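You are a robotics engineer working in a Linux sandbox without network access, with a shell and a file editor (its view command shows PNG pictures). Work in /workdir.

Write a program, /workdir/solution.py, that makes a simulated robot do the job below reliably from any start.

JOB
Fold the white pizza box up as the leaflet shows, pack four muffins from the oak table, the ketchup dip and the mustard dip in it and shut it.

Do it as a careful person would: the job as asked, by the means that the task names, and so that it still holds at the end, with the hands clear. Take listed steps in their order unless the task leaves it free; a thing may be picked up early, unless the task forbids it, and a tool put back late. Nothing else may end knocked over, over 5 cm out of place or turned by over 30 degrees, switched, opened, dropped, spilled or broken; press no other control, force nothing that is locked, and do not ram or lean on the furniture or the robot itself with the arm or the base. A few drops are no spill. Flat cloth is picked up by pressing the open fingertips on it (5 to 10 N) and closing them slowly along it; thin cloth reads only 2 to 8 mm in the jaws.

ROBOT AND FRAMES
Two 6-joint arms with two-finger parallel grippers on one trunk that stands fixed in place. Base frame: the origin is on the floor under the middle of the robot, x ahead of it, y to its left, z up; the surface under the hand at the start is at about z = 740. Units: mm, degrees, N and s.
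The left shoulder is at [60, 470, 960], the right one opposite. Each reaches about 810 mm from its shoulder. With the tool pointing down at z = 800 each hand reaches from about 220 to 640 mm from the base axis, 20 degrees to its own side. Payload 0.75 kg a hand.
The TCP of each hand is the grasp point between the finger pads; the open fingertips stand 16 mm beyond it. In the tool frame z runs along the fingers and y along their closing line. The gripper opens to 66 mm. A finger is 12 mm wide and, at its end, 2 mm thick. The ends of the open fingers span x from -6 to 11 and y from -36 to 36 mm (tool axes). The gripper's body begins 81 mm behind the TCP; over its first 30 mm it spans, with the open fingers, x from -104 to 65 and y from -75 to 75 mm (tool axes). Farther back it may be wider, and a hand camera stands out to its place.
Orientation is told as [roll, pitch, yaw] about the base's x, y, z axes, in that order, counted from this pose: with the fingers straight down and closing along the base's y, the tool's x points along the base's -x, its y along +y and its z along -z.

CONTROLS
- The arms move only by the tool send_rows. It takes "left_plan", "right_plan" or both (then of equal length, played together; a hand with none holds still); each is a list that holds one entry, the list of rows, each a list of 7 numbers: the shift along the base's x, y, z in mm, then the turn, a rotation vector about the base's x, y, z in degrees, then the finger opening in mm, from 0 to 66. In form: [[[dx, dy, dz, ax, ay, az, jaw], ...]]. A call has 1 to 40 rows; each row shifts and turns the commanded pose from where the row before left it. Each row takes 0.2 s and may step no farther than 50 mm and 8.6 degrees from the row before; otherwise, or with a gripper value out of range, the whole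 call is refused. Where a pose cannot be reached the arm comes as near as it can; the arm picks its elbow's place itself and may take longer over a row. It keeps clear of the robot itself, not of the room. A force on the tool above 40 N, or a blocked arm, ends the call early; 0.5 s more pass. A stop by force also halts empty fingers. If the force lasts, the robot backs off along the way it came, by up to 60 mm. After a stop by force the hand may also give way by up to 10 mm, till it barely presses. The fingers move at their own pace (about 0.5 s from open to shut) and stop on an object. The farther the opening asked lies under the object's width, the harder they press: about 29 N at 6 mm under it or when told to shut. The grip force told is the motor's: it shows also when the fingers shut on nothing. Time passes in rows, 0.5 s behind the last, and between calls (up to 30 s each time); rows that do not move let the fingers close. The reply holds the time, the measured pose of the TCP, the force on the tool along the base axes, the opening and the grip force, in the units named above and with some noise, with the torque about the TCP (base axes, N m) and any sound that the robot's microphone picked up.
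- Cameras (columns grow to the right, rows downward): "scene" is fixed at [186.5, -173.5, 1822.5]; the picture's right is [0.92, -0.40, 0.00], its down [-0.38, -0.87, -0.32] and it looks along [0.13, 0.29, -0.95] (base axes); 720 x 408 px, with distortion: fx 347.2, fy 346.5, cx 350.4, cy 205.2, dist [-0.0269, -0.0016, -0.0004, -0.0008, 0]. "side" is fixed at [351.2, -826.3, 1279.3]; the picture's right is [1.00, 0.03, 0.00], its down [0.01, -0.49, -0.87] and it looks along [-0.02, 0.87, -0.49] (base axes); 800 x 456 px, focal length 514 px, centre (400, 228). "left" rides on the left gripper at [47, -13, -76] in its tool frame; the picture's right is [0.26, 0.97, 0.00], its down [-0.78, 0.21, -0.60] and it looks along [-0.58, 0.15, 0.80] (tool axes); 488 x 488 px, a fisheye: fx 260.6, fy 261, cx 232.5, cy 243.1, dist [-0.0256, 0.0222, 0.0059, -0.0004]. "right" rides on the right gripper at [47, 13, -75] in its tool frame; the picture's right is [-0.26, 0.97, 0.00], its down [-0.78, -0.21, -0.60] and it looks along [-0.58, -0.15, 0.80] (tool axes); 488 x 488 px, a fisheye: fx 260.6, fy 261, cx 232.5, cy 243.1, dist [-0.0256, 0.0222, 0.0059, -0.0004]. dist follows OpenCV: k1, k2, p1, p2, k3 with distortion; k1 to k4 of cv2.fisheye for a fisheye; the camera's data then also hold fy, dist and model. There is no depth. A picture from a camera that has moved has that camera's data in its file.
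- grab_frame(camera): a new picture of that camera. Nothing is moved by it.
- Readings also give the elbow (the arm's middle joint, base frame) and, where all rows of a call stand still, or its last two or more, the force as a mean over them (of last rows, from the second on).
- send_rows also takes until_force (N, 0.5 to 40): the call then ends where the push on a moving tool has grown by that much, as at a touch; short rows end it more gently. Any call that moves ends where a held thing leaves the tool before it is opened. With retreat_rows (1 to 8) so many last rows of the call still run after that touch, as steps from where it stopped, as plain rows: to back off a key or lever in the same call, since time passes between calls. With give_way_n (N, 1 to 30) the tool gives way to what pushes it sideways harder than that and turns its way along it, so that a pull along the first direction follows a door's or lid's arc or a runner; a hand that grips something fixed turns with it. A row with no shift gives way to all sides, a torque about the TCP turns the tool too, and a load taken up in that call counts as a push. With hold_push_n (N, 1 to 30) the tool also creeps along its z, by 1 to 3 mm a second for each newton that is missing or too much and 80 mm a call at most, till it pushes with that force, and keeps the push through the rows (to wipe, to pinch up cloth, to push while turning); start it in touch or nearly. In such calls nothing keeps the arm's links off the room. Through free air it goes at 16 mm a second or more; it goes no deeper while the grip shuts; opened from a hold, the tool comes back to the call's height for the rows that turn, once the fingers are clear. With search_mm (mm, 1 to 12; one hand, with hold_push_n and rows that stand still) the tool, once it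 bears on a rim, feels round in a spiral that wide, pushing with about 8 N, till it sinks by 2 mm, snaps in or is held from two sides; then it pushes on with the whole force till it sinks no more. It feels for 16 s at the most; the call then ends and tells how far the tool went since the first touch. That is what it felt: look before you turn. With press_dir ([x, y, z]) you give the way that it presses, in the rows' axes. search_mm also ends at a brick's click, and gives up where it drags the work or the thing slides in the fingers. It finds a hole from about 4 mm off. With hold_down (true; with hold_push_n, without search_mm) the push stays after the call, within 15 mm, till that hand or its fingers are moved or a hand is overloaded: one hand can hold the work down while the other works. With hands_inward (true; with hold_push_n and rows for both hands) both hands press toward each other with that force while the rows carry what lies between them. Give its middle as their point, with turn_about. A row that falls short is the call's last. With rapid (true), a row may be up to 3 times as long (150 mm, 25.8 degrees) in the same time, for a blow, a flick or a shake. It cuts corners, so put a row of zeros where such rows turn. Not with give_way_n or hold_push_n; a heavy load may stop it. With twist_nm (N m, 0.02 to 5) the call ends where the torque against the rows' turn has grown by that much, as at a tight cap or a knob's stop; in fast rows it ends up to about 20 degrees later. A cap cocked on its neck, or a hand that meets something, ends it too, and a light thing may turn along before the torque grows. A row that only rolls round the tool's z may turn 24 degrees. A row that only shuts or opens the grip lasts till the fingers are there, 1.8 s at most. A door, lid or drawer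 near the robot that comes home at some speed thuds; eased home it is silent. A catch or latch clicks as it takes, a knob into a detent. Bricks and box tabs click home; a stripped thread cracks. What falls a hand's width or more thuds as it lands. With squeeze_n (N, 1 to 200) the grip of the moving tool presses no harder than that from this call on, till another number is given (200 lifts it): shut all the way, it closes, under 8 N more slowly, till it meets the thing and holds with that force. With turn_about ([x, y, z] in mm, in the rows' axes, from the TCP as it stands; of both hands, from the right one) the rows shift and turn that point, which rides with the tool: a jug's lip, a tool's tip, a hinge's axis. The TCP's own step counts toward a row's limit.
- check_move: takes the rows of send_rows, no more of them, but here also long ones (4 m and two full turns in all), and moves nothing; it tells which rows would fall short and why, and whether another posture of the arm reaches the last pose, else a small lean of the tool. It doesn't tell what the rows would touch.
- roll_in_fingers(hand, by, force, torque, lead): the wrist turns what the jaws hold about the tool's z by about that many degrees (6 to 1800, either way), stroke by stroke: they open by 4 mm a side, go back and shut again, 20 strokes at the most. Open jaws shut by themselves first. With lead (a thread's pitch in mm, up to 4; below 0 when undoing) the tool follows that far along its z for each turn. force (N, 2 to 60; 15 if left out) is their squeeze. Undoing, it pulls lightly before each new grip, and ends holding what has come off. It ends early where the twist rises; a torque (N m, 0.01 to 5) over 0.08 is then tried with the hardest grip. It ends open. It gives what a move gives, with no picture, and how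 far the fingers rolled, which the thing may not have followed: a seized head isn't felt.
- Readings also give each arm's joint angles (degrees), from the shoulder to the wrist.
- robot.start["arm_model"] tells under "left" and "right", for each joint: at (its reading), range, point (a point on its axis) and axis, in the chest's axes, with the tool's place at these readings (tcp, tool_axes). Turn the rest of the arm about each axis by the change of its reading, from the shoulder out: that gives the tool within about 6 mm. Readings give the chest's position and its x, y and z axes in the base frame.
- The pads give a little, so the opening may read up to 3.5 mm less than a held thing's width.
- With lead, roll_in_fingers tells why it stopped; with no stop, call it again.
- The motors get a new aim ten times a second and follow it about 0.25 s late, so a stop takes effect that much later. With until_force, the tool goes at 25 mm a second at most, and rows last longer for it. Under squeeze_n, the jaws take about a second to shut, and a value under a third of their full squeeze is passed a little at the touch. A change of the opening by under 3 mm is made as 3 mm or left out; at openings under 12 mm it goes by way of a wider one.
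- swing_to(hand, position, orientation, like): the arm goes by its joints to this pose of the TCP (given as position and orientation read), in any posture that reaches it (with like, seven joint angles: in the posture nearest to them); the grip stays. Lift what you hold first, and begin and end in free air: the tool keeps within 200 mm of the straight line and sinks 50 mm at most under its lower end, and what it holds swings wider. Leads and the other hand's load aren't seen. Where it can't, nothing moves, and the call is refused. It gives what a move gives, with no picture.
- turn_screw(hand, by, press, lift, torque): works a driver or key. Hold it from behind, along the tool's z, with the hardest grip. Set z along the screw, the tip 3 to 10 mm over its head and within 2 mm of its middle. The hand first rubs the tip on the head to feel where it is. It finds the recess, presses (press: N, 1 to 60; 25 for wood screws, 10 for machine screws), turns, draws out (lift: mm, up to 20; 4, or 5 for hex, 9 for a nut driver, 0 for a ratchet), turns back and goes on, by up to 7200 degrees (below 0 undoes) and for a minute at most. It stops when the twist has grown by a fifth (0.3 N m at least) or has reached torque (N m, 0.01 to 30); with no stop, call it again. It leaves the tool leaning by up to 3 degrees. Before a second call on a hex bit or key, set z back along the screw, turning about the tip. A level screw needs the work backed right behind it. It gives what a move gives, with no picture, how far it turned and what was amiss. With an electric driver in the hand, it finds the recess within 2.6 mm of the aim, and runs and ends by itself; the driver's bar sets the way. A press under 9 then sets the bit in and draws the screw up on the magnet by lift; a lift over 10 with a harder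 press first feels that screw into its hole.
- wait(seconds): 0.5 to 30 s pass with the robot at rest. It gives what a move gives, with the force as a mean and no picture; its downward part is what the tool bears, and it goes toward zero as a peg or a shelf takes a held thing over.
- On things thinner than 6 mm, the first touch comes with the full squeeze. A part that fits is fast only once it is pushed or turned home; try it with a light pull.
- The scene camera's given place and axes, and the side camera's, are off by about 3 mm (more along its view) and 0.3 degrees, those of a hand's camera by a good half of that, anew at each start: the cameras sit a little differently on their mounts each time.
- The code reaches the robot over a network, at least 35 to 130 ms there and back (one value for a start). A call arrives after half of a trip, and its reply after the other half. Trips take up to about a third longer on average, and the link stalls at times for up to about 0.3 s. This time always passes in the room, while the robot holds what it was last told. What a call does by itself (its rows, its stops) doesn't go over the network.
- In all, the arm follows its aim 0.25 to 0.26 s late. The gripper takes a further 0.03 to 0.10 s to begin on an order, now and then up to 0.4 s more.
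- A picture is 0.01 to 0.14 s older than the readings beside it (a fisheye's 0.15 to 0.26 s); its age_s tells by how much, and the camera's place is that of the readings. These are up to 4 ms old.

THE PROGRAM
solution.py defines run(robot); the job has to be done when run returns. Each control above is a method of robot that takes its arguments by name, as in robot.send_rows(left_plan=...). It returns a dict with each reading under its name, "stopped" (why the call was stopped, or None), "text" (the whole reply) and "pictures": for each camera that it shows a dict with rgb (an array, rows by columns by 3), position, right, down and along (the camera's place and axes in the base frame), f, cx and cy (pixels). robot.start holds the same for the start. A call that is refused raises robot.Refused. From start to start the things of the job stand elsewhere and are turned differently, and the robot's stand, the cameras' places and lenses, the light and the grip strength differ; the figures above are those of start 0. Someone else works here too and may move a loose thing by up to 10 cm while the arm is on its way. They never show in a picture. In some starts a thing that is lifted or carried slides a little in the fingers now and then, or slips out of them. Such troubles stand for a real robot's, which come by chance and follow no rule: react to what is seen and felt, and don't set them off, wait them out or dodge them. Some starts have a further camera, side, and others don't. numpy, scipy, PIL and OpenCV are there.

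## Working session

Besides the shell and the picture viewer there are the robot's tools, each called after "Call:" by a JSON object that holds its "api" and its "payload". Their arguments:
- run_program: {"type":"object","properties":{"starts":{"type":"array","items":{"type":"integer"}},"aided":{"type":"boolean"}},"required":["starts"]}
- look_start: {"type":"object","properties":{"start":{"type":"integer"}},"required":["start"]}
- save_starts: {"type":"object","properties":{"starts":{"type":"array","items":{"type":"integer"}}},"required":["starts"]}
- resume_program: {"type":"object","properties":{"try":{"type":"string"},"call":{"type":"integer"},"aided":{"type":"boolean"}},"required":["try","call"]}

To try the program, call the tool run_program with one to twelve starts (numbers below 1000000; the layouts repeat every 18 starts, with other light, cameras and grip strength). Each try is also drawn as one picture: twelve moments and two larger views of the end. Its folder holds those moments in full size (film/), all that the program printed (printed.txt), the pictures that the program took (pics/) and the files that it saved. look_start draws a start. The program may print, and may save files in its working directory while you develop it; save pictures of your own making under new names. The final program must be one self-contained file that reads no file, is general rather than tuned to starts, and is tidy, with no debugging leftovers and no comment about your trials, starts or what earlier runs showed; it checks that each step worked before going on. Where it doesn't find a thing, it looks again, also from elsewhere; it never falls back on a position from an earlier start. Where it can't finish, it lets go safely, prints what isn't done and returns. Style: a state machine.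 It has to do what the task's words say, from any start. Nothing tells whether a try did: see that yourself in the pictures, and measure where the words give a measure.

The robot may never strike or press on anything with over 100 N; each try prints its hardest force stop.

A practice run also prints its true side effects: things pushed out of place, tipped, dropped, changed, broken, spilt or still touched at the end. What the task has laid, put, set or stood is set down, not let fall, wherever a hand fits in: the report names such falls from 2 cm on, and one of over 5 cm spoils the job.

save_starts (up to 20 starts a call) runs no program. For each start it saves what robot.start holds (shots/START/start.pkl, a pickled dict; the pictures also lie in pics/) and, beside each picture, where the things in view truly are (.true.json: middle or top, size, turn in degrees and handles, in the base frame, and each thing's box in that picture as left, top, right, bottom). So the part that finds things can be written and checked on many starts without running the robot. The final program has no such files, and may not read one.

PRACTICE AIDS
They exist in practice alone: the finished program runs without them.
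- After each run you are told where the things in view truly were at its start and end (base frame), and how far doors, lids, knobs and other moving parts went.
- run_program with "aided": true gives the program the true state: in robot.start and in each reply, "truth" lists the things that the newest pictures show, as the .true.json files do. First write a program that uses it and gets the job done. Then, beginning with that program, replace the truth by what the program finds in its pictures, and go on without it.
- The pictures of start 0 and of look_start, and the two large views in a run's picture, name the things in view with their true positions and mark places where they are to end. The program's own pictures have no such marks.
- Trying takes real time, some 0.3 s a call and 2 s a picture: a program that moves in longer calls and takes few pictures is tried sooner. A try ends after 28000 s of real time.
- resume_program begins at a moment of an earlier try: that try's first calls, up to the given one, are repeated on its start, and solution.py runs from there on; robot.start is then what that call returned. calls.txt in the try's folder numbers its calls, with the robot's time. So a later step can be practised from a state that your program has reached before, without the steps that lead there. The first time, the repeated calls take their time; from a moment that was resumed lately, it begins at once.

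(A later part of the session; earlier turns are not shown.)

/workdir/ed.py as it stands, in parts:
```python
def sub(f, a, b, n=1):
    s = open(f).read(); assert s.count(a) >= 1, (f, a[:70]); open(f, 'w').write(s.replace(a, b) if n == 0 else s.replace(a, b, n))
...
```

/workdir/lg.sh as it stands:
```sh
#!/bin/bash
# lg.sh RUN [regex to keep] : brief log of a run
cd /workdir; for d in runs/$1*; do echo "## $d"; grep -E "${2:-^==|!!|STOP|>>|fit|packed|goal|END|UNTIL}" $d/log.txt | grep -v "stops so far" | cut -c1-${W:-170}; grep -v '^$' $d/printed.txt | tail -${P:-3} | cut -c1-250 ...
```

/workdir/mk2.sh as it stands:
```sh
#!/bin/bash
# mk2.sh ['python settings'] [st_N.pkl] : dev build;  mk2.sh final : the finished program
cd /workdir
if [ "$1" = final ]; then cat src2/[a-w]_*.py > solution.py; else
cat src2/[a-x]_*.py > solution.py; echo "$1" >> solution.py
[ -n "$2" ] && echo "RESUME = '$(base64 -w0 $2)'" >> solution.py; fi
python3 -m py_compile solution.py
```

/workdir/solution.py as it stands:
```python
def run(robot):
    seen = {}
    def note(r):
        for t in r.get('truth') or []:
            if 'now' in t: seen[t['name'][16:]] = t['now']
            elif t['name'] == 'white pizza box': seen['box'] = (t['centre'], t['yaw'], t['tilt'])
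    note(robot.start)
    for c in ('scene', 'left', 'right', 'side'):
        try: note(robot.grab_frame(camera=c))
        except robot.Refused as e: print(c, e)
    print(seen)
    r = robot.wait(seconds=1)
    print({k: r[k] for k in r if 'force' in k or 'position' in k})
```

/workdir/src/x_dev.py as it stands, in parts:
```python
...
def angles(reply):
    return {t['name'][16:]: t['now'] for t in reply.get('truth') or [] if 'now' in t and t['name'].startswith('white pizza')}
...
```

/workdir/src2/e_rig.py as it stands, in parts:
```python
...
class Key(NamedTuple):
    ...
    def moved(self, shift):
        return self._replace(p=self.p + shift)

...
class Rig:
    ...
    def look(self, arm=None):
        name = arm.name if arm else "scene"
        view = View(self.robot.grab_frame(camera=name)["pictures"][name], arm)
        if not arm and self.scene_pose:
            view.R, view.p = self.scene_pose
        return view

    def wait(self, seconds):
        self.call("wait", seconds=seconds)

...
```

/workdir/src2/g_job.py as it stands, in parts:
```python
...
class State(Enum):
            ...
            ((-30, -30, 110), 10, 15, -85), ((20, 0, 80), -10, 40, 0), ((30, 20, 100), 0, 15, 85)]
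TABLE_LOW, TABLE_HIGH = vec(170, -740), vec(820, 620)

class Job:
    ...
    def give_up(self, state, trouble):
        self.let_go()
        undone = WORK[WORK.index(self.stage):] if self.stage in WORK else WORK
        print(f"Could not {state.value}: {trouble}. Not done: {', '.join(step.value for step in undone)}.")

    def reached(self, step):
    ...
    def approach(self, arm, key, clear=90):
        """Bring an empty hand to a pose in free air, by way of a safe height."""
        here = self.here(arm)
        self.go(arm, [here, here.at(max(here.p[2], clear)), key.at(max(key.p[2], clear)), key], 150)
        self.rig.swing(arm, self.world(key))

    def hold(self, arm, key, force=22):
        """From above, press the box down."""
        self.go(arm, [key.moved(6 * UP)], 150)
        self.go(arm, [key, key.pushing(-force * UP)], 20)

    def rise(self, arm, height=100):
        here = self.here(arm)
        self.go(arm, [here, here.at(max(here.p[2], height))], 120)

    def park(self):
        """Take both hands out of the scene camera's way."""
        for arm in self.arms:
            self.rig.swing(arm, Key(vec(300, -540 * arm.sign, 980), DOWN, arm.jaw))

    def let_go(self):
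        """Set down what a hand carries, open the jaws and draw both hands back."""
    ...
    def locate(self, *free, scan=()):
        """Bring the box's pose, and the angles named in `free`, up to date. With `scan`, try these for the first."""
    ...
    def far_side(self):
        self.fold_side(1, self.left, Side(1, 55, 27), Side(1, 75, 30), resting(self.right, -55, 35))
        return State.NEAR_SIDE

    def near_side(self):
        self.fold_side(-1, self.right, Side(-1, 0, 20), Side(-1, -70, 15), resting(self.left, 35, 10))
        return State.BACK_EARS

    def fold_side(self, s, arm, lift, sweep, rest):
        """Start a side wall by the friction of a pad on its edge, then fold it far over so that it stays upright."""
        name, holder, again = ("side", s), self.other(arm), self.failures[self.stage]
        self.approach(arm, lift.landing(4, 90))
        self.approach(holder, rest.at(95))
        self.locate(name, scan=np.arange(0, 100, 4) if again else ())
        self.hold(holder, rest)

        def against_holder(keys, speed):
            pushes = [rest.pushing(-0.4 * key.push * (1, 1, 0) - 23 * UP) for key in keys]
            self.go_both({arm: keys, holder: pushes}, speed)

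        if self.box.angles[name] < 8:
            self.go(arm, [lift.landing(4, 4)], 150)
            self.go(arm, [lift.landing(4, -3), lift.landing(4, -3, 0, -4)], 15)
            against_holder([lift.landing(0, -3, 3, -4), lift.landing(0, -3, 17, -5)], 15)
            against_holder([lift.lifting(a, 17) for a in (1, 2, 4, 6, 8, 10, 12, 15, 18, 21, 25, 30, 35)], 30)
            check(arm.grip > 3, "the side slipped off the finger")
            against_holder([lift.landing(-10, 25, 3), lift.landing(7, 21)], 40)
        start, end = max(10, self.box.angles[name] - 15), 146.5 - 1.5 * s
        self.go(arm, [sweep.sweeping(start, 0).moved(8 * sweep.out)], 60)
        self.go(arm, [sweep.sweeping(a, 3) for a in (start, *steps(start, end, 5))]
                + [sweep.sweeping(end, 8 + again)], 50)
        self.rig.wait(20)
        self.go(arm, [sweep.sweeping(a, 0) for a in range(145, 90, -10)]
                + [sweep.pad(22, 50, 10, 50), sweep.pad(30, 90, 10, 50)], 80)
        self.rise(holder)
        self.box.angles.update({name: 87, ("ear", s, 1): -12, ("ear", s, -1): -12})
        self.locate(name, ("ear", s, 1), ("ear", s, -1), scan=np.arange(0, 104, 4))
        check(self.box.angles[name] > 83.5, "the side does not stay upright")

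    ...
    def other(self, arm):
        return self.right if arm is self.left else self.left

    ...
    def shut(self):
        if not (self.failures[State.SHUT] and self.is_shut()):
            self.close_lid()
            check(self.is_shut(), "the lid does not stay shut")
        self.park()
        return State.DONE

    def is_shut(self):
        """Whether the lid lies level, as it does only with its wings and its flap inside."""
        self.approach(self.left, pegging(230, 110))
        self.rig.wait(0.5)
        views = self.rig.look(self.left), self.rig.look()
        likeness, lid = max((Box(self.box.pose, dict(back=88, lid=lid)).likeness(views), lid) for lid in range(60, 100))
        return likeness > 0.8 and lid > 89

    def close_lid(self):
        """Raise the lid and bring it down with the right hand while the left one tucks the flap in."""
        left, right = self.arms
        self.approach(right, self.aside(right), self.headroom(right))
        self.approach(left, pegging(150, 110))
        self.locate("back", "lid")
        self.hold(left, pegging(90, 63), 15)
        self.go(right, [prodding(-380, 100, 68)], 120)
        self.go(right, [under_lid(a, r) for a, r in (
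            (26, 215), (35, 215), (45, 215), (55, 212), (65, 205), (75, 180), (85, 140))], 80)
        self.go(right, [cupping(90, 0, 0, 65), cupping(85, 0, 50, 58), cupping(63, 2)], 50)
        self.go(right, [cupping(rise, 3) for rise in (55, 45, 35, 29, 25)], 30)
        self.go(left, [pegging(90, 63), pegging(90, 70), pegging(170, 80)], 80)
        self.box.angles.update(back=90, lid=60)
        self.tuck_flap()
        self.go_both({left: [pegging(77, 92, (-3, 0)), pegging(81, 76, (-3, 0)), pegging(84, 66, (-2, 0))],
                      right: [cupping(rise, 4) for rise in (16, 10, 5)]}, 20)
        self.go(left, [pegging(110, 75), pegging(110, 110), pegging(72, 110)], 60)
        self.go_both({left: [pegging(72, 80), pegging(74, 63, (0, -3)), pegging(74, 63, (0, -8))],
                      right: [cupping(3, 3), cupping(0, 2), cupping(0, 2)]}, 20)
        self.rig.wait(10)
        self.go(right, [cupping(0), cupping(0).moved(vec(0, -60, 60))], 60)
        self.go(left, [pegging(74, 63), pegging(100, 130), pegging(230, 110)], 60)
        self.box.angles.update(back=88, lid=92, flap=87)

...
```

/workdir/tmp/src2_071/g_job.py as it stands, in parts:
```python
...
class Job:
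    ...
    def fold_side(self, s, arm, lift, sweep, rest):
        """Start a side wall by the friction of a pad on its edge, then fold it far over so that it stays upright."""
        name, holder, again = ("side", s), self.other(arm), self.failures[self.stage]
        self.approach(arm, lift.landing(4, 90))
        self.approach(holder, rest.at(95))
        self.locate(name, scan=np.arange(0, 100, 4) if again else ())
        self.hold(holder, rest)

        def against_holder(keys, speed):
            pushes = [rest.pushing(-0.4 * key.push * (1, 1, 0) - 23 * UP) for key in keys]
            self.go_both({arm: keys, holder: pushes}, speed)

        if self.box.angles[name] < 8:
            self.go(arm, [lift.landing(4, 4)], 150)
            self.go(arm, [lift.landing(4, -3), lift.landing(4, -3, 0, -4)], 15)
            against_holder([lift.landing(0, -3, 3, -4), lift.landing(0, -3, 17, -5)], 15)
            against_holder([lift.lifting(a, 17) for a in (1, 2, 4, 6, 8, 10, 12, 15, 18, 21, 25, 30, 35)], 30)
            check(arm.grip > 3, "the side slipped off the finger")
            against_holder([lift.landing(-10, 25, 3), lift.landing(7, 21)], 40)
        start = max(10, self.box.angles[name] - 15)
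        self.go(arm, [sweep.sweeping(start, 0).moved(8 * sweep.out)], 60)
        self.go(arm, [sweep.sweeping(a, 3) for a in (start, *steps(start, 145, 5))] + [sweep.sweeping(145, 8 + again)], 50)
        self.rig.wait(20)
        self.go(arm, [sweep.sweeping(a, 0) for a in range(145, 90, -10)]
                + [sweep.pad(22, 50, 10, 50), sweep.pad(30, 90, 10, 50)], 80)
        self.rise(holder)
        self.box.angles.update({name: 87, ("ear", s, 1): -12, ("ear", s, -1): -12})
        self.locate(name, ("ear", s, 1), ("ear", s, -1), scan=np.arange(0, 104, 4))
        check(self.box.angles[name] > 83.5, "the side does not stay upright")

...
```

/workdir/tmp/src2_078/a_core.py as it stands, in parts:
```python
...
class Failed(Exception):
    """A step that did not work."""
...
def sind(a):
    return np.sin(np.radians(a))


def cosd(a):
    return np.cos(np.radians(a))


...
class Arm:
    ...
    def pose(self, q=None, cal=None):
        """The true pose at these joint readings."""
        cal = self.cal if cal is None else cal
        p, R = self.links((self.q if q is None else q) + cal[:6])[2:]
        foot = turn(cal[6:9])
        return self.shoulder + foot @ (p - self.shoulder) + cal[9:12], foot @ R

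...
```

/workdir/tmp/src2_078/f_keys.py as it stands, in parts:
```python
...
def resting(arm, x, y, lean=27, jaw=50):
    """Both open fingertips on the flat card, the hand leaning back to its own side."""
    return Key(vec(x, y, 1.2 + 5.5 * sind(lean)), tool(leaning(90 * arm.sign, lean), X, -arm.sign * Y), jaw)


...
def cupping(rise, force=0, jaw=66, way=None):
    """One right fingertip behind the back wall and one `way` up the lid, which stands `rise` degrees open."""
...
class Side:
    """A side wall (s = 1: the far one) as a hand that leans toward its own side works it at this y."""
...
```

```bash
cd /workdir && cp tmp/final_078.py solution.py
for d in runs/07[0-5]* runs/081*; do [ -f $d/log.txt ] && echo "$(basename $d) $(grep -oE 'side[FN] [0-9]{2,3}\.[0-9]/[0-9.]+' $d/log.txt | tr '\n' ' ') $(grep -c '!! FAILED' $d/log.txt) $(grep '!! FAILED' $d/log.txt | cut -c11-60 | tr '\n' '|')"; done; cat src2/b_box.py
```

```text
070_start12 sideF 87.7/88.1 sideN 85.6/86.5  2 149 the right hand cannot reach [477 -34 778] |338 the right hand cannot reach [436 -8 907] |
070_start13  5 61 right hand out of reach, approached as far as t|83 right hand out of reach, approached as far as t|105 right hand out of reach, approached as far as |127 right hand out of reach, approached as far as |149 right hand out of reach, approached as far as |
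070_start16 sideF 89.9/89.8 sideN 85.2/86.4  7 327 the right hand cannot reach [435 -9 911] |348 the ketchup is gone from its place |485 the lid does not stay shut |527 the box is not as it should be |554 the box is not as it should be |593 the lid does not stay shut |620 the box is not as it should be |
070_start9 sideF 87.8/88.3 sideN 82.5/84.1 sideN 82.6/84.1 sideN 85.7/87.2  4 53 the mustard is gone from its place |145 the side does not stay upright |340 the box is not as it should be |358 the box is not as it should be |
071_start11 sideF 87.9/88.0 sideN 84.5/85.5  1 350 the ketchup is gone from its place |
071_start13 sideF 88.2/88.4 sideN 86.6/86.4  1 62 stopped in row 10 (right hand): the force on th|
071_start15 sideF 88.4/88.1 sideN 85.3/86.5  0 
071_start8 sideF 89.0/89.4 sideN 85.4/86.3  3 77 stopped in row 20 (right hand): the force on th|100 stopped in row 5 (right hand): the force on th|206 the side slipped off the finger |
072_start0 sideF 88.4/88.6 sideN 83.3/84.6 sideN 83.8/84.4 sideN 86.0/87.1  1 142 the side does not stay upright |
072_start1 sideF 87.4/88.2 sideN 84.8/86.1  2 183 the front wall is not doubled |384 the muffin is gone from its place |
072_start2 sideF 88.4/88.9 sideN 86.2/86.4  0 
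072_start3 sideF 89.0/89.3 sideN 84.6/85.6  1 398 the muffin is gone from its place |
072_start5 sideF 88.5/88.5 sideN 86.0/85.9  6 73 stopped in row 4 (right hand): the force on the|457 the box is not as it should be |483 stopped in row 11 (right hand): the force on t|509 stopped in row 11 (right hand): the force on t|545 stopped in row 11 (right hand): the force on t|571 stopped in row 11 (right hand): the force on t|
072_start6 sideF 87.7/88.2 sideN 83.7/84.6  0 
073_start5  0 
074_start40 sideF 87.9/88.1 sideN 86.8/86.7  0 
074_start43 sideF 87.7/88.6 sideN 86.9/87.5  1 347 the left hand cannot reach [586 328 793] |
074_start46 sideF 88.1/88.6 sideN 87.4/87.6  0 
074_start50 sideF 88.0/88.2 sideN 86.9/88.1  0 
074_start52 sideF 88.8/89.0 sideN 86.8/87.6  1 39 the muffin is gone from its place |
074_start53 sideF 90.4/90.2 sideN 86.6/87.3  0 
075_start100 sideF 88.6/88.9 sideN 86.8/87.5  0 
075_start101 sideF 88.5/88.6 sideN 85.9/86.6  1 153 the side slipped off the finger |
075_start102 sideF 88.0/88.4 sideN 86.2/87.3  0 
075_start103 sideF 88.1/88.4 sideN 86.9/87.6  0 
075_start104 sideF 88.3/88.2 sideN 86.1/86.7  0 
075_start105 sideF 87.7/88.8 sideN 86.8/87.5  0 
075_start106 sideF 87.9/88.3 sideN 80.0/88.4 sideN 87.8/88.4 sideN 89.8/90.9  1 154 the side does not stay upright |
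075_start107 sideF 89.2/88.8 sideN 86.6/87.6  0 
075_start108 sideF 87.4/87.8 sideN 87.0/86.9  5 461 the box is not as it should be |481 the box is not as it should be |501 the box is not as it should be |521 the box is not as it should be |541 the box is not as it should be |
075_start109 sideF 87.1/87.7 sideN 86.6/87.9  0 
075_start110 sideF 88.0/88.5 sideN 87.0/87.4  6 302 the mustard is gone from its place |467 the box is not as it should be |487 the box is not as it should be |507 the box is not as it should be |527 the box is not as it should be |547 the box is not as it should be |
075_start111 sideF 87.1/87.9 sideN 85.4/86.4  0 
081_start36008 sideF 88.3/88.8 sideN 87.6/87.9  2 75 stopped in row 26 (right hand): the force on th|193 the side slipped off the finger earFb=-18|


# ------------------------------------------------------------------ the box

def mirrored(half):
    return half + [(-x, y) for x, y in half[::-1]]


def cut_out():
    """The blank's panels: for each its parent, a point on its crease, the way out from there and its outline.

    The box's frame has its origin in the middle of the bottom's upper face, y toward the front wall and z up.
    """
    panels = {
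        "bottom": (None, (0, 0), (0, 1), mirrored([(91.5, 96.6), (91.5, -96.6)])),
        "front": ("bottom", (0, 96.6), (0, 1), mirrored([(93.2, 153.7), (93.2, 96.6)])),
        "rim": ("front", (0, 153.7), (0, 1), mirrored([(88.9, 160.3), (88.9, 153.7)])),
        "inner": ("rim", (0, 160.3), (0, 1), mirrored([(86.1, 215.9), (88.9, 160.3)])),
        "back": ("bottom", (0, -96.6), (0, -1), mirrored([(92, -96.6), (92, -153.4)])),
        "lid": ("back", (0, -153.4), (0, -1), mirrored([(86.8, -153.4), (86.8, -336.8)])),
        "flap": ("lid", (0, -336.8), (0, -1), mirrored([(82.2, -336.8), (70.6, -384.8)])),
    }
    tab = np.array([(33, 215.9), (33, 218.9), (67, 218.9), (67, 215.9)])
    side = np.array([(91.5, 93.6), (148.8, 93.6), (148.8, -93.6), (91.5, -93.6)])
    ear = np.array([(94.8, 93.3), (94.8, 153.6), (136.7, 153.6), (146.8, 133.4), (146.8, 93.3)])
    wing = np.array([(86.8, -161), (98, -162.6), (106, -168), (118, -182),
                     (136, -213.6), (136, -310.8), (86.8, -329.7)])
    for s in (1, -1):
        panels["tab", s] = ("inner", (0, 215.9), (0, 1), tab * (s, 1))
        panels["side", s] = ("bottom", (91.5 * s, 0), (s, 0), side * (s, 1))
        panels["wing", s] = ("lid", (86.8 * s, 0), (s, 0), wing * (s, 1))
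        for t in (1, -1):
            panels["ear", s, t] = (("side", s), (0, 93.3 * t), (0, t), ear * (s, t))
    return panels


def sides_of(outline):
    """The two ends and the outward normal of each side of a convex outline."""
    a = np.c_[outline, np.zeros(len(outline))]
    b = np.roll(a, -1, 0)
    normal = unit(np.cross(b - a, UP))
    return a, b, normal * np.sign((a[0] - a.mean(0)) @ normal[0])


PANELS = cut_out()
SIDES = [sides_of(panel[3]) for panel in PANELS.values()]
EDGE_PANEL, EDGE_POINT, EDGE_NORMAL = map(np.array, zip(*[
    (k, a + unit(b - a) * t, normal) for k, sides in enumerate(SIDES) for a, b, normal in zip(*sides)
    for length in [np.linalg.norm(b - a)] if length > 8 for t in np.linspace(2.5, length - 2.5, int(length / 4))]))


def paleness(rgb):
    return (rgb[..., 2] + 4) / (rgb[..., 0] + 4)


def find_edges(view, uv, normal, reach):
    """Search along each pixel's normal for the step from card to the room.

    Returns where the picture would show such a step, where it does, and at which pixels.
    """
    s = np.arange(-reach - 3, reach + 3.01, 0.5)
    rgb, clear = view.sample(uv[:, None] + s[:, None] * normal[:, None])
    if not clear.any():
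        return clear[:, 0], clear[:, 0], uv
    red = rgb[..., 0]
    white = rgb[..., 2] - min(np.percentile(paleness(rgb)[clear], 20), 0.6) * red

    def at(a, shift):
        return a[:, 6 + shift:len(s) - 6 + shift]

    step = at(white, -2) - at(white, 2)
    is_edge = at(clear, -5) & at(clear, 5) & (at(white, -5) > 0.13 * at(red, -5)) & (at(white, 5) < 0.5 * at(white, -5))
    score = step * is_edge / (at(white, -5).clip(0) + 25)
    best, rows = score.argmax(1), np.arange(len(uv))
    found = (score[rows, best] > 0.15) & (best > 0) & (best < score.shape[1] - 1)
    best = np.clip(best, 1, score.shape[1] - 2)
    y0, y1, y2 = (step[rows, best + k] for k in (-1, 0, 1))
    fine = np.clip(0.5 * (y0 - y2) / np.minimum(y0 - 2 * y1 + y2, -1e-3), -1, 1)
    middle = len(s) // 2
    shown = clear[:, middle - 5] & clear[:, middle + 5] & (red[:, middle - 5] > 0.4 * np.median(red[clear]))
    return shown, found, uv + (s[6 + best] + 0.5 * fine)[:, None] * normal


class Edges(NamedTuple):
    """Points of the box's outline that one picture shows, and how many were looked for."""
    view: View
    panel: np.ndarray
    point: np.ndarray
    uv: np.ndarray
    normal: np.ndarray
    sought: int

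    def errors(self, frames, *camera):
        R, t = frames
        P = np.einsum("nij,nj->ni", R[self.panel], self.point) + t[self.panel]
        return ((self.view.project(P, *camera) - self.uv) * self.normal).sum(1)


class Box:
    """Where the box lies, as (x, y, heading), and how far each of its creases is folded."""

    def __init__(self, pose, angles=()):
        self.pose = vec(*pose)
        self.angles = dict.fromkeys(PANELS, 0.0)
        self.angles.update(angles)

    @property
    def axes(self):
        return rz(self.pose[2])

    def place(self, P):
        return np.asarray(P, float) @ self.axes.T + vec(*self.pose[:2], FLOOR)

    def local(self, P):
        return (P - vec(*self.pose[:2], FLOOR)) @ self.axes

    def varied(self, x, free):
        return Box(x[:3], {**self.angles, **dict(zip(free, x[3:]))})

    def frames(self):
        """The turn and the shift that take each panel from the flat blank to its place."""
        frames = {"bottom": (self.axes, self.place((0, 0, 0)))}
        for name, (parent, point, out, _) in list(PANELS.items())[1:]:
            R, t = frames[parent]
            pivot, bend = vec(*point, -CARD / 2), turn(self.angles[name] * vec(out[1], -out[0], 0))
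            frames[name] = R @ bend, t + R @ (pivot - bend @ pivot)
        return tuple(map(np.array, zip(*frames.values())))

    def corners(self):
        return [sides[0] @ R.T + t for sides, R, t in zip(SIDES, *self.frames())]

    def gap(self, points):
        """How far points of the table lie outside the box, seen from above."""
        hull = cv2.convexHull(np.concatenate(self.corners())[:, :2].astype(np.float32))
        return np.array([-cv2.pointPolygonTest(hull, tuple(map(float, p)), True) for p in points])

    def edges(self, view, reach):
        """Look for the box's outline in a picture, up to `reach` mm from where it should be."""
        R, t = self.frames()
        eye = np.einsum("kij,ki->kj", R, view.p - t)
        face = np.where(eye[:, 2] > -CARD / 2, 0, -CARD)

        def on_card(Q):
            hit = np.zeros(len(Q), bool)
            for k, (a, _, normal) in enumerate(SIDES):
                ray = (Q - view.p) @ R[k]
                way = (face[k] - eye[k, 2]) / (ray[:, 2] + 1e-9)
                hit |= (way > 0) & ((eye[k] + way[:, None] * ray) @ normal.T < (a * normal).sum(1)).all(1)
            return hit

        point = EDGE_POINT + face[EDGE_PANEL, None] * UP
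        P, N, T = (np.einsum("nij,nj->ni", R[EDGE_PANEL], v) for v in (point, EDGE_NORMAL, np.cross(EDGE_NORMAL, UP)))
        P += t[EDGE_PANEL]
        pixel = np.linalg.norm(P - view.p, axis=1, keepdims=True) / view.focal[0]
        out = unit(np.cross(T, P - view.p))
        out *= pixel * np.sign((out * N).sum(1, keepdims=True))
        use = on_card(P - 2.5 * out) & ~on_card(P + 0.5 * out) & ~on_card(P + 4 * out)
        uv = view.project(P[use])
        normal = unit((view.project(P[use] + T[use]) - uv)[:, ::-1] * (1, -1) + 1e-9)
        normal *= np.sign(((view.project(P[use] + out[use]) - uv) * normal).sum(1))[:, None]
        shown, found, uv = find_edges(view, uv, normal, np.clip(round(reach / np.median(pixel)), 2, 30))
        return Edges(view, EDGE_PANEL[use][found], point[use][found], uv[found], normal[found], (shown | found).sum())

    def match(self, views, reach=2.0):
        """How many points of the outline the pictures bear out, and how many they should."""
        edges = [self.edges(view, reach) for view in views]
        return sum(len(e.uv) for e in edges), sum(e.sought for e in edges)

    def fits(self, views, share):
        found, sought = self.match(views)
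        return found > max(80, share * sought)

    def score(self, views):
        found, sought = self.match(views, 3.0)
        return found - 0.4 * sought

    def likeness(self, views):
        """How well two pictures agree on the print on the lid, if the lid is where this box has it."""
        R, t = (part[list(PANELS).index("lid")] for part in self.frames())
        P = np.dstack(np.broadcast_arrays(*np.mgrid[-64:65:2, -310:-179:2], -CARD)) @ R.T + t
        (a, seen), (b, also_seen) = (view.sample(view.project(P)) for view in views)
        seen &= also_seen
        a, b = (cv2.GaussianBlur(paleness(rgb), (0, 0), 1.5)[seen] for rgb in (a, b))
        return np.corrcoef(a, b)[0, 1] if seen.mean() > 0.4 else 0.0

    def fit(self, views, free=(), reaches=(14, 8, 4, 2)):
        """The box that fits the pictures best, with its pose and the angles named in `free` let loose."""
        x = guess = np.r_[self.pose, [self.angles[name] for name in free]]
        for reach in reaches:
            edges = [self.varied(x, free).edges(view, reach) for view in views]

            def errors(y):
                frames = self.varied(y, free).frames()
                return np.concatenate([e.errors(frames) for e in edges])

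            x = robust_step(errors, x, max(0.5, reach / 5), guess, [10, 10, 3] + [3] * len(free))
        return self.varied(x, free)

    def scan(self, views, name, angles):
        """The box with that one of these angles at a crease which the pictures bear out best."""
        boxes = [Box(self.pose, {**self.angles, name: angle}) for angle in angles]
        return max(boxes, key=lambda box: box.score(views))

    def search(self, view, turns):
        """Match the box's shape, turned by each of these angles, over the whole table in one picture."""
        cell = 6.0
        xs, ys = np.arange(-200, 1000, cell), np.arange(-800, 800, cell)
        rgb, seen = view.plan(xs, ys, FLOOR)
        pale, light = paleness(rgb), rgb.max(-1)
        ahead = seen & (xs[:, None] > 220) & (xs[:, None] < 620) & (np.abs(ys) < 450)
        wood = ahead & (pale < np.percentile(pale[ahead], 40))
        card = np.clip((pale - np.median(pale[wood]) - 0.2) / 0.12, -1, 1)
        card *= seen & (light > 0.7 * np.median(light[wood]))
        best = (-1.0, None)
        for heading in self.pose[2] + turns:
            box = Box((*self.pose[:2], heading), self.angles)
            middle, mask = box.place((0, -84, 0))[:2], np.zeros((111, 111), np.uint8)
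            for P in box.corners():
                shadow = view.p + (P - view.p) * (FLOOR - view.p[2]) / (P[:, 2:] - view.p[2])
                cv2.fillPoly(mask, [((shadow[:, :2] - middle) / cell + 55)[:, ::-1].round().astype(np.int32)], 1)
            ring = cv2.dilate(mask, np.ones((7, 7), np.uint8)) - mask
            edge = mask - cv2.erode(mask, np.ones((7, 7), np.uint8))
            template = (mask / mask.sum() + edge / edge.sum() - ring / ring.sum()).astype(np.float32)
            _, top, _, (j, i) = cv2.minMaxLoc(cv2.matchTemplate(card.astype(np.float32), template, cv2.TM_CCORR))
            if top > best[0]:
                best = (top, box.pose + vec(*(vec(xs[i + 55], ys[j + 55]) - middle), 0))
        return Box(best[1], self.angles).fit([view], reaches=(24, 15, 9, 6))
```

```bash
cd /workdir && cat > tmp/exp.py <<'E'
VERBOSE=("BACK_EARS",)
def experiment(self):
    for s, arm, sweep, rest, plan in ((1, self.left, Side(1, 55, 27), resting(self.right, -40, 35), ((72, 2), (66, 2), (60, 2), (54, 2))), (-1, self.right, Side(-1, -30, 15), resting(self.left, 35, 10), ((72, 10), (66, 10), (60, 10)))):
        holder = self.other(arm)
        self.approach(arm, sweep.pad(22, 90, 10, 50)); self.approach(holder, rest.at(95))
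        self.locate(("side", s)); self.hold(holder, rest)
        for angle, seconds in plan:
            self.go(arm, [sweep.pad(22, 40, 10, 50)], 80)
            self.go(arm, [sweep.pad(44 * cosd(a) + 50 * cosd(10) - 1.5, 44 * sind(a) - 50 * sind(10), 10, 50, f) for a, f in ((88, 0), (angle, -3))], 20)
            self.rig.wait(seconds); self.rig.look(); self.rig.look(arm); say('   HELD', angle, seconds, self.rig.robot.angles['side', s])
            self.go(arm, [sweep.pad(22, 40, 10, 50), sweep.pad(22, 70, 10, 50)], 60)
            self.rig.wait(2); self.rig.look(); self.rig.look(arm); say('   SET', self.rig.robot.angles['side', s])
        self.rise(arm); self.rise(holder)
    return State.DONE
Job.back_ears = experiment
E
./mk2.sh "$(cat tmp/exp.py)" runs/081_start36008/st_237.pkl
```

```text
(no output)
```

Call:
{"api": "resume_program", "payload": {"try": "081_start36008", "call": 237, "aided": true}}

```text
start 36008: the program ran to its end; ended at 691 s after 204 calls; force stops 1, the hardest at 40 N; side effects: none; picture: runs/083_start36008/film.png
truly, at the start (base frame, mm): white pizza box middle [405.0, -1.0, 741.0], turned 140.0 degrees; muffin middle [349.0, 233.0, 756.0], turned 25.0 degrees; white pizza box inside top [404.0, -2.0, 743.0], turned 140.0 degrees; muffin middle [549.0, 245.0, 756.0], turned 92.0 degrees; muffin middle [445.0, 265.0, 756.0], turned 67.0 degrees; muffin middle [242.0, 238.0, 756.0], turned -39.0 degrees; ketchup dip middle [500.0, -440.0, 755.0], turned -43.0 degrees; mustard dip middle [482.0, -595.0, 755.0], turned -84.0 degrees; white pizza box left back ear middle [419.0, -172.0, 741.0], turned to 0.0 degrees (shut 90.0, open 0.0); white pizza box left lid wing middle [331.0, -263.0, 741.0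], turned to 0.0 degrees (shut 90.0, open 0.0); white pizza box back wall middle [325.0, -97.0, 741.0], turned to -0.0 degrees (shut 90.0, open 0.0); white pizza box lid middle [249.0, -190.0, 741.0], turned to 0.0 degrees (shut 90.0, open 0.0); white pizza box left side middle [498.0, -77.0, 741.0], turned to 0.0 degrees (shut 90.0, open 0.0); white pizza box right back ear middle [234.0, -19.0, 741.0], turned to 0.0 degrees (shut 90.0, open 0.0); white pizza box right lid wing middle [162.0, -123.0, 741.0], turned to 0.0 degrees (shut 90.0, open 0.0); white pizza box lid flap middle [175.0, -279.0, 741.0], turned to 0.0 degrees (shut 90.0, open 0.0)
truly, at the end (base frame, mm): white pizza box middle [401.0, 2.0, 741.0], turned -179.0 degrees; muffin middle [355.0, 296.0, 756.0], turned 34.0 degrees; white pizza box inside top [401.0, 0.0, 743.0], turned -179.0 degrees; muffin middle [444.0, 296.0, 756.0], turned 71.0 degrees; muffin middle [242.0, 238.0, 756.0], turned -39.0 degrees; ketchup dip middle [500.0, -440.0, 755.0], turned -43.0 degrees; mustard dip middle [482.0, -595.0, 755.0], turned -84.0 degrees; muffin middle [549.0, 245.0, 756.0], turned 92.0 degrees; white pizza box left front ear middle [506.0, 125.0, 766.0], turned to -13.6 degrees (shut 90.0, open 0.0); white pizza box right side middle [303.0, 1.0, 770.0], turned to 78.2 degrees (shut 90.0, open 0.0); white pizza box left side middle [501.0, 3.0, 769.0], turned to 71.9 degrees (shut 90.0, open 0.0); white pizza box right back ear middle [297.0, -121.0, 768.0], turned to -14.8 degrees (shut 90.0, open 0.0); white pizza box right front ear middle [295.0, 123.0, 768.0], turned to -14.8 degrees (shut 90.0, open 0.0); white pizza box front wall middle [399.0, 127.0, 742.0], turned to 0.0 degrees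 (shut 90.0, open 0.0); white pizza box back wall middle [402.0, -123.0, 741.0], turned to -0.0 degrees (shut 90.0, open 0.0); white pizza box wall top middle [399.0, 159.0, 742.0], turned to -0.0 degrees (shut 90.0, open 0.0)
truly, parts that move: white pizza box left back ear turns from 90 (shut) to 0 (open) degrees: 0 at the start, -18 to 0.3 on the way, -13.6 at the end; white pizza box left lid wing turns from 90 (shut) to 0 (open) degrees: 0 at the start, 0 to 0.4 on the way, 0.3 at the end; white pizza box back wall turns from 90 (shut) to 0 (open) degrees: -0 at the start, -0.1 to 0.1 on the way, -0 at the end; white pizza box lid turns from 90 (shut) to 0 (open) degrees: 0 at the start, 0 to 0.1 on the way, 0 at the end; white pizza box left side turns from 90 (shut) to 0 (open) degrees: 0 at the start, 0 to 149.1 on the way, 71.9 at the end; white pizza box right back ear turns from 90 (shut) to 0 (open) degrees: 0 at the start, -30.4 to 0.3 on the way, -14.8 at the end; white pizza box right lid wing turns from 90 (shut) to 0 (open) degrees: 0 at the start, 0 to 0.4 on the way, 0.3 at the end; white pizza box lid flap turns from 90 (shut) to 0 (open) degrees: 0 at the start, 0 to 0.5 on the way, 0.4 at the end
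Could not fold in the back ears: the left hand cannot reach [537.  65. 780.]. Not done: fold in the back ears, fold in the front ears, fold up the front wall, roll the front wall over, press the tabs into their slots, fold up the back wall, fold in the lid's wings, fold in the lid's flap, pack the muffins and the dips, shut the lid.
```

```bash
cd /workdir && cp tmp/final_078.py solution.py; ./lg.sh 083 'HELD|SET|fit|!!|STOP|END'
```

```text
## runs/083_start36008
 fit 245 [405.4 11.1 0.4] d [-1.6 4.1 0.4] sideF 88.2/88.6 153/173 90/94 395/423
 HELD 72 2 74.8
 SET 75.6
!! FAILED 257 the left hand cannot reach [538 67 782] 
 fit 266 [405 11.7 0.4] d [-1 4.7 0.4] 346/455
 fit 277 [404.4 11.9 0.5] d [-1.6 4.9 0.5] 123/167 156/195 222/426
 fit 285 [404.3 11.9 0.5] d [-1.7 4.9 0.5] sideF 75.7/75.6 151/175 77/100 375/427
 HELD 72 2 73.8
 SET 75.5
!! FAILED 297 the left hand cannot reach [537 68 782] 
 fit 306 [404 11.7 0.5] d [-1 4.7 0.5] 423/457
 fit 317 [404.1 11.8 0.5] d [-0.9 4.8 0.5] 157/178 197/202 283/418
 fit 325 [403.7 11.9 0.6] d [-1.3 4.9 0.6] sideF 75.3/75.5 152/177 73/97 374/421
 HELD 72 2 71.9
 SET 74.9
!! FAILED 337 the left hand cannot reach [536 68 782] 
 fit 346 [402.8 10.4 0.7] d [-1.2 4.4 0.7] 424/458
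 fit 357 [402.7 10.5 0.7] d [-1.3 4.5 0.7] 142/164 200/206 286/415
 fit 365 [402.4 10.6 0.8] d [-1.6 4.6 0.8] sideF 74.7/75.0 150/176 70/93 378/424
 HELD 72 2 72.5
 SET 74.7
 HELD 66 2 64.8
 SET 71.6
!! FAILED 386 the left hand cannot reach [539 67 780] 
 fit 395 [401.4 8.1 0.7] d [-0.6 4.1 0.7] 426/458
 fit 406 [401.6 8.2 0.7] d [-0.4 4.2 0.7] 150/176 180/202 284/409
 fit 414 [400.8 8.2 0.8] d [-1.2 4.2 0.8] sideF 71.5/71.8 151/181 64/87 373/420
 HELD 72 2 69.8
 SET 71.7
 HELD 66 2 65.1
 SET 71.6
!! FAILED 435 the left hand cannot reach [537 65 780] 
END 441 691 s; real 195 [('muff', -42, 288, 13, 0), ('muff', 47, 287, 13, 0), ('muff', -155, 232, 13, 0), ('ketc', 93, -450, 12, 0), ('must', 72, -604, 12, 0), ('muff', 1
Could not fold in the back ears: the left hand cannot reach [537.  65. 780.]. Not done: fold in the back ears, fold in the front ears, fold up the front wall, roll the front wall over, press the tabs into their slots, fold up the back wall, fold in t
```

```bash
cd /workdir; cat ed.py; sed -n '/^class Arm/,/^class View/p' src2/a_core.py
```

```text
def sub(f, a, b, n=1):
    s = open(f).read(); assert s.count(a) >= 1, (f, a[:70]); open(f, 'w').write(s.replace(a, b) if n == 0 else s.replace(a, b, n))
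def between(f, a, b, new):
    s = open(f).read(); i = s.index(a); j = s.index(b, i + 1); open(f, 'w').write(s[:i] + new + s[j:])
A, B, C, D, R, K, G, XD = ['/workdir/src2/%s.py' % n for n in ('a_core', 'b_box', 'c_calib', 'd_items', 'e_rig', 'f_keys', 'g_job', 'x_dev')]
class Arm:
    """One arm: its kinematics, its calibration and the command it was last given.

    Poses are those of the fingertips' middle. `cal` holds the joints' zero
    errors, the turn and shift of the arm's foot, and those of the camera's mount.
    """

    def __init__(self, name, start):
        self.name = name
        self.sign = -1 if name == "left" else 1
        self.shoulder = vec(60, -470 * self.sign, 960)
        self.cal = np.zeros(18)
        self.jaw = 66.0
        camera = start["pictures"][name]
        self.read(start)
        self.mount_R = self.read_R.T @ camera_axes(camera)
        self.mount_p = vec(47.05, 12.3 * self.sign, -75.45) - TIP
        self.restart(self.q)

    def read(self, reply):
        angles = reply[self.name + "_orientation"]
        self.read_R = Rotation.from_euler("xyz", angles, degrees=True).as_matrix() @ DOWN
        self.read_p = np.array(reply[self.name + "_position"]) + self.read_R @ TIP
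        q = np.array(reply[self.name + "_joint angles"], float)[[0, 1, 3, 4, 5, 6]]
        fine = self.solve(self.read_p, self.read_R)
        self.q = fine if fine is not None and np.abs(fine - q).max() < 3 else q
        self.width = reply[self.name + "_width"]
        self.grip = reply[self.name + "_finger_force"]

    def restart(self, aim):
        """Take the command to be these joint angles, with no push."""
        self.aim = aim
        self.slack, self.strain, self.push = np.zeros(6), np.zeros(6), np.zeros(3)
        self.cmd = self.links(self.aim + self.lead(self.aim))[2:]

    def links(self, q):
        upper = rz(self.sign * q[0]) @ ry(q[1])
        elbow = self.shoulder + upper @ vec(60, 0, 300)
        fore = upper @ ry(q[2])
        wrist = elbow + 300 * fore[:, 2]
        R = fore @ rz(self.sign * q[3]) @ ry(q[4]) @ rz(self.sign * q[5])
        return elbow, wrist, wrist + R @ (TIP + vec(0, 0, 200)), R

    def solve(self, p, R):
        w = p - R @ (TIP + vec(0, 0, 200)) - self.shoulder
        reach, upper, crook = np.linalg.norm(w), np.hypot(60, 300), atand(60, 300)
        if not 50 < reach < upper + 300:
            return None
        heading = atand(w[1], w[0])
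        lift = np.degrees(np.arccos((upper ** 2 + reach ** 2 - 300 ** 2) / (2 * upper * reach)))
        bend = np.degrees(np.arccos((reach ** 2 - upper ** 2 - 300 ** 2) / (600 * upper)))
        q2, q3 = atand(np.hypot(w[0], w[1]), w[2]) - lift - crook, bend + crook
        M = (rz(heading) @ ry(q2 + q3)).T @ R
        return vec(self.sign * heading, q2, q3, self.sign * atand(M[1, 2], M[0, 2]),
                   np.degrees(np.arccos(np.clip(M[2, 2], -1, 1))), self.sign * atand(M[2, 1], -M[2, 0]))

    def pose(self, q=None, cal=None):
        """The true pose at these joint readings."""
        cal = self.cal if cal is None else cal
        p, R = self.links((self.q if q is None else q) + cal[:6])[2:]
        foot = turn(cal[6:9])
        return self.shoulder + foot @ (p - self.shoulder) + cal[9:12], foot @ R

    def joints(self, p, R):
        """The joint readings for a true pose, or None out of reach."""
        foot = turn(self.cal[6:9])
        q = self.solve(self.shoulder + foot.T @ (p - self.cal[9:12] - self.shoulder), foot.T @ R)
        if q is None:
            return None
        q = q - self.cal[:6]
        return q if (q > JOINT_LOW).all() and (q < JOINT_HIGH).all() else None

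    def reaches(self, p, R):
        """Whether the arm gets to a pose without stretching straight."""
        q = self.joints(p, R)
        return q is not None and q[2] > 40

    def heading(self, p):
        return atand(p[1] - self.shoulder[1], p[0] - self.shoulder[0])

    def camera(self, q, cal=None):
        cal = self.cal if cal is None else cal
        p, R = self.pose(q, cal)
        return R @ turn(cal[12:15]) @ self.mount_R, p + R @ (self.mount_p + cal[15:18])

    def between(self, qa, qb, t):
        """Joints part of the way along a straight line, with the wrist rolling evenly."""
        q = qa + t * (qb - qa)
        (pa, Ra), (pb, Rb) = self.pose(qa), self.pose(qb)
        for _ in range(2):
            R = frame(Ra[:, 2] + t * (Rb[:, 2] - Ra[:, 2]), self.pose(q)[1][:, 1])
            straight = self.joints(pa + t * (pb - pa), R)
            if straight is None:
                break
            q = np.r_[straight[:5], q[5]]
        return q

    def torque(self, q, force):
        """The joint torques with which the fingertips exert this force."""
        tip = self.links(q)[2]
        return np.array([(self.links(q + 0.01 * d)[2] - tip) @ force for d in np.eye(6)]) / np.radians(10)

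    def lead(self, q):
        """How far the command must lie ahead of the joints to beat their friction and sag, and to push."""
        lever = np.hypot(*(self.links(q)[1] - self.shoulder)[:2]) / 400
        band = vec(0.17, 0.46 + 0.65 * lever, 0.44, 0.15, 0.2, 0.17)
        return band * self.slack + vec(0, -1.27 * lever, -0.3, 0, 0, 0) + self.strain

    def row(self, aim, jaw, push):
        """The row that takes the joints to `aim`, where the fingertips exert the force `push`."""
        strain = np.degrees(self.torque(aim, push) / STIFFNESS) if push.any() else np.zeros(6)
        self.slack = np.clip(self.slack + (aim - self.aim + 0.5 * (strain - self.strain)) / 0.15, -1, 1)
        self.aim, self.jaw, self.push, self.strain = aim, jaw, push, strain
        before, self.cmd = self.cmd, self.links(aim + self.lead(aim))[2:]
        return np.r_[shift_between(before, self.cmd), jaw]


# ----------------------------------------------------------------- cameras

def camera_axes(picture):
    return Rotation.from_matrix(np.array([picture["right"], picture["down"], picture["along"]]).T).as_matrix()


class View:
```

```bash
cd /workdir && python3 - <<'E'
from ed import *
sub(A, '''    def heading(self, p):''', '''    def lag(self):
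        """How far the fingertips are from where they were sent."""
        return np.linalg.norm(self.pose()[0] - self.pose(self.aim)[0])

    def heading(self, p):''')
sub(G, '''        self.let_go()
        undone =''', '''        self.let_go()
        with suppress(Failed):
            self.park()
        undone =''')
sub(G, '''Side(1, 75, 30), resting(self.right, -55, 35))''', '''Side(1, 75, 30), 142.5, resting(self.right, -55, 35))''')
sub(G, '''Side(-1, -70, 15), resting(self.left, 35, 10))''', '''Side(-1, -70, 15), 148, resting(self.left, 35, 10))''')
sub(G, '''def fold_side(self, s, arm, lift, sweep, rest):''', '''def fold_side(self, s, arm, lift, sweep, end, rest):''')
sub(G, '''if again else ())
        self.hold(holder, rest)
''', '''if again else ())
        if self.box.angles[name] > UPRIGHT:
            return
        self.hold(holder, rest)
''')
sub(G, '''        start, end = max(10, self.box.angles[name] - 15), 146.5 - 1.5 * s
''', '''        start = max(10, self.box.angles[name] - 15)
''')
sub(G, '''> 83.5, "the side does not''', '''> UPRIGHT, "the side does not''')
sub(G, '''TABLE_LOW, TABLE_HIGH =''', '''UPRIGHT = 83.5                                 # the least angle of a side at which the front wall rolls over its ear
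TABLE_LOW, TABLE_HIGH =''')
sub(G, '''        if not (self.failures[State.SHUT] and self.is_shut()):
            self.close_lid()
''', '''        again = self.failures[State.SHUT]
        if again and self.box.angles["back"] < 55:
            self.spread_sides()
        if not (again and self.is_shut()):
            self.close_lid()
''')
sub(G, '''    def is_shut(self):''', '''    def spread_sides(self):
        """Ease the side walls outward from within, so that the lid's wings pass them."""
        for s in (1, -1):
            key = resting(self.left, 50 * s, 40, 10).at(48)
            self.approach(self.left, key.at(90))
            self.locate()
            self.go(self.left, [key, key.moved(15 * s * X), key, key.at(90)], 30)

    def is_shut(self):''')
sub(G, '''        self.go(right, [cupping(rise, 3) for rise in (55, 45, 35, 29, 25)], 30)
''', '''        self.go(right, [cupping(rise, 3) for rise in (55, 45, 35, 29, 25)], 30)
        if right.lag() > 8:
            self.go(right, [cupping(63), cupping(85, 0, 50, 58)], 50)
            raise Failed("a wing has caught on a side wall")
''')
E
cat > tmp/exp.py <<'E'
VERBOSE=("SHUT",)
def overfolded(self):
    self.fold_side(1, self.left, Side(1, 55, 27), Side(1, 75, 30), 153, resting(self.right, -55, 35))
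    return State.NEAR_SIDE
Job.far_side = overfolded
E
./mk2.sh "$(cat tmp/exp.py)"
```

```text
(no output)
```

Call:
{"api": "run_program", "payload": {"starts": [36008,900014], "aided": true}}

```text
start 36008: the program ran to its end; ended at 1476 s after 756 calls; force stops 1, the hardest at 40 N; side effects: none; picture: runs/084_start36008/film.png
truly, at the start (base frame, mm): white pizza box middle [405.0, -1.0, 741.0], turned 140.0 degrees; muffin middle [349.0, 233.0, 756.0], turned 25.0 degrees; white pizza box inside top [404.0, -2.0, 743.0], turned 140.0 degrees; muffin middle [549.0, 245.0, 756.0], turned 92.0 degrees; muffin middle [445.0, 265.0, 756.0], turned 67.0 degrees; muffin middle [242.0, 238.0, 756.0], turned -39.0 degrees; ketchup dip middle [500.0, -440.0, 755.0], turned -43.0 degrees; mustard dip middle [482.0, -595.0, 755.0], turned -84.0 degrees; white pizza box left back ear middle [419.0, -172.0, 741.0], turned to 0.0 degrees (shut 90.0, open 0.0); white pizza box left lid wing middle [331.0, -263.0, 741.0], turned to 0.0 degrees (shut 90.0, open 0.0); white pizza box back wall middle [325.0, -97.0, 741.0], turned to -0.0 degrees (shut 90.0, open 0.0); white pizza box lid middle [249.0, -190.0, 741.0], turned to 0.0 degrees (shut 90.0, open 0.0); white pizza box left side middle [498.0, -77.0, 741.0], turned to 0.0 degrees (shut 90.0, open 0.0); white pizza box right back ear middle [234.0, -19.0, 741.0], turned to 0.0 degrees (shut 90.0, open 0.0); white pizza box right lid wing middle [162.0, -123.0, 741.0], turned to 0.0 degrees (shut 90.0, open 0.0); white pizza box lid flap middle [175.0, -279.0, 741.0], turned to 0.0 degrees (shut 90.0, open 0.0)
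truly, at the end (base frame, mm): white pizza box middle [414.0, 34.0, 741.0], turned -176.0 degrees; muffin middle [362.0, -6.0, 759.0], turned 69.0 degrees; white pizza box inside top [414.0, 33.0, 743.0], turned -176.0 degrees; muffin middle [411.0, 67.0, 759.0], turned 100.0 degrees; muffin middle [466.0, 69.0, 759.0], turned 121.0 degrees; muffin middle [357.0, 61.0, 759.0], turned -43.0 degrees; ketchup dip middle [471.0, 0.0, 758.0], turned -43.0 degrees; mustard dip middle [416.0, -5.0, 758.0], turned -63.0 degrees; white pizza box lid flap middle [429.0, -181.0, 955.0], turned to 73.1 degrees (shut 90.0, open 0.0); white pizza box right lid wing middle [338.0, -140.0, 873.0], turned to 87.8 degrees (shut 90.0, open 0.0); white pizza box lid middle [427.0, -151.0, 858.0], turned to 18.2 degrees (shut 90.0, open 0.0)
truly, parts that move: white pizza box left back ear turns from 90 (shut) to 0 (open) degrees: 0 at the start, -33.2 to 149.7 on the way, 89.6 at the end; white pizza box left lid wing turns from 90 (shut) to 0 (open) degrees: 0 at the start, 0 to 147.3 on the way, 81 at the end; white pizza box back wall turns from 90 (shut) to 0 (open) degrees: -0 at the start, -3.3 to 90.8 on the way, 51.1 at the end; white pizza box lid turns from 90 (shut) to 0 (open) degrees: 0 at the start, -2.9 to 38.6 on the way, 18.2 at the end; white pizza box left side turns from 90 (shut) to 0 (open) degrees: 0 at the start, 0 to 155.4 on the way, 89.8 at the end; white pizza box right back ear turns from 90 (shut) to 0 (open) degrees: 0 at the start, -27.9 to 149.5 on the way, 89.4 at the end; white pizza box right lid wing turns from 90 (shut) to 0 (open) degrees: 0 at the start, 0 to 147.2 on the way, 87.8 at the end; white pizza box lid flap turns from 90 (shut) to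 0 (open) degrees: 0 at the start, -24.8 to 125 on the way, 73.1 at the end
Could not shut the lid: a wing has caught on a side wall. Not done: shut the lid.

start 900014: the program ran to its end; ended at 1293 s after 650 calls; force stops 0; side effects: none; picture: runs/084_start900014/film.png
truly, at the start (base frame, mm): white pizza box middle [373.0, -10.0, 741.0], turned -168.0 degrees; muffin middle [585.0, 283.0, 756.0], turned 94.0 degrees; white pizza box inside top [374.0, -12.0, 743.0], turned -168.0 degrees; muffin middle [302.0, 253.0, 756.0], turned -33.0 degrees; muffin middle [389.0, 353.0, 756.0], turned 36.0 degrees; muffin middle [285.0, 335.0, 756.0], turned 7.0 degrees; ketchup dip middle [244.0, -380.0, 755.0], turned 104.0 degrees; mustard dip middle [349.0, -485.0, 755.0], turned -155.0 degrees; white pizza box right back ear middle [283.0, -156.0, 741.0], turned to 0.0 degrees (shut 90.0, open 0.0); white pizza box back wall middle [401.0, -133.0, 741.0], turned to -0.0 degrees (shut 90.0, open 0.0); white pizza box right side middle [256.0, -36.0, 741.0], turned to 0.0 degrees (shut 90.0, open 0.0); white pizza box inner wall middle [333.0, 174.0, 741.0], turned to -0.0 degrees (shut 90.0, open 0.0); white pizza box wall top middle [340.0, 143.0, 741.0], turned to -0.0 degrees (shut 90.0, open 0.0); white pizza box front wall middle [346.0, 112.0, 741.0], turned to -0.0 degrees (shut 90.0, open 0.0); white pizza box lid middle [427.0, -250.0, 741.0], turned to 0.0 degrees (shut 90.0, open 0.0); white pizza box right lid wing middle [320.0, -277.0, 741.0], turned to 0.0 degrees (shut 90.0, open 0.0)
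truly, at the end (base frame, mm): white pizza box middle [407.0, 27.0, 741.0], turned -177.0 degrees; muffin middle [405.0, 60.0, 759.0], turned 15.0 degrees; white pizza box inside top [407.0, 25.0, 743.0], turned -177.0 degrees; muffin middle [460.0, 60.0, 759.0], turned 117.0 degrees; muffin middle [356.0, -12.0, 759.0], turned 59.0 degrees; muffin middle [350.0, 55.0, 759.0], turned 41.0 degrees; ketchup dip middle [409.0, -12.0, 758.0], turned 141.0 degrees; mustard dip middle [462.0, -7.0, 758.0], turned -150.0 degrees; white pizza box lid flap middle [416.0, -191.0, 954.0], turned to 72.5 degrees (shut 90.0, open 0.0); white pizza box right lid wing middle [326.0, -146.0, 872.0], turned to 88.0 degrees (shut 90.0, open 0.0); white pizza box lid middle [415.0, -160.0, 857.0], turned to 18.0 degrees (shut 90.0, open 0.0); spindle middle [475.0, -880.0, 824.0], turned -90.0 degrees; spindle holder middle [475.0, -880.0, 754.0], turned -90.0 degrees
truly, parts that move: white pizza box right back ear turns from 90 (shut) to 0 (open) degrees: 0 at the start, -27.9 to 149.2 on the way, 89.2 at the end; white pizza box back wall turns from 90 (shut) to 0 (open) degrees: -0 at the start, -2.5 to 90.9 on the way, 51.1 at the end; white pizza box right side turns from 90 (shut) to 0 (open) degrees: 0 at the start, 0 to 146.4 on the way, 89.8 at the end; white pizza box inner wall turns from 90 (shut) to 0 (open) degrees: -0 at the start, -0 to 109.5 on the way, 84.8 at the end; white pizza box wall top turns from 90 (shut) to 0 (open) degrees: -0 at the start, -0 to 97.4 on the way, 94.4 at the end; white pizza box front wall turns from 90 (shut) to 0 (open) degrees: -0 at the start, -0.1 to 90.5 on the way, 89.5 at the end; white pizza box lid turns from 90 (shut) to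 0 (open) degrees: 0 at the start, -3 to 38.5 on the way, 18 at the end; white pizza box right lid wing turns from 90 (shut) to 0 (open) degrees: 0 at the start, 0 to 147.5 on the way, 88 at the end
Could not shut the lid: a wing has caught on a side wall. Not done: shut the lid.
```

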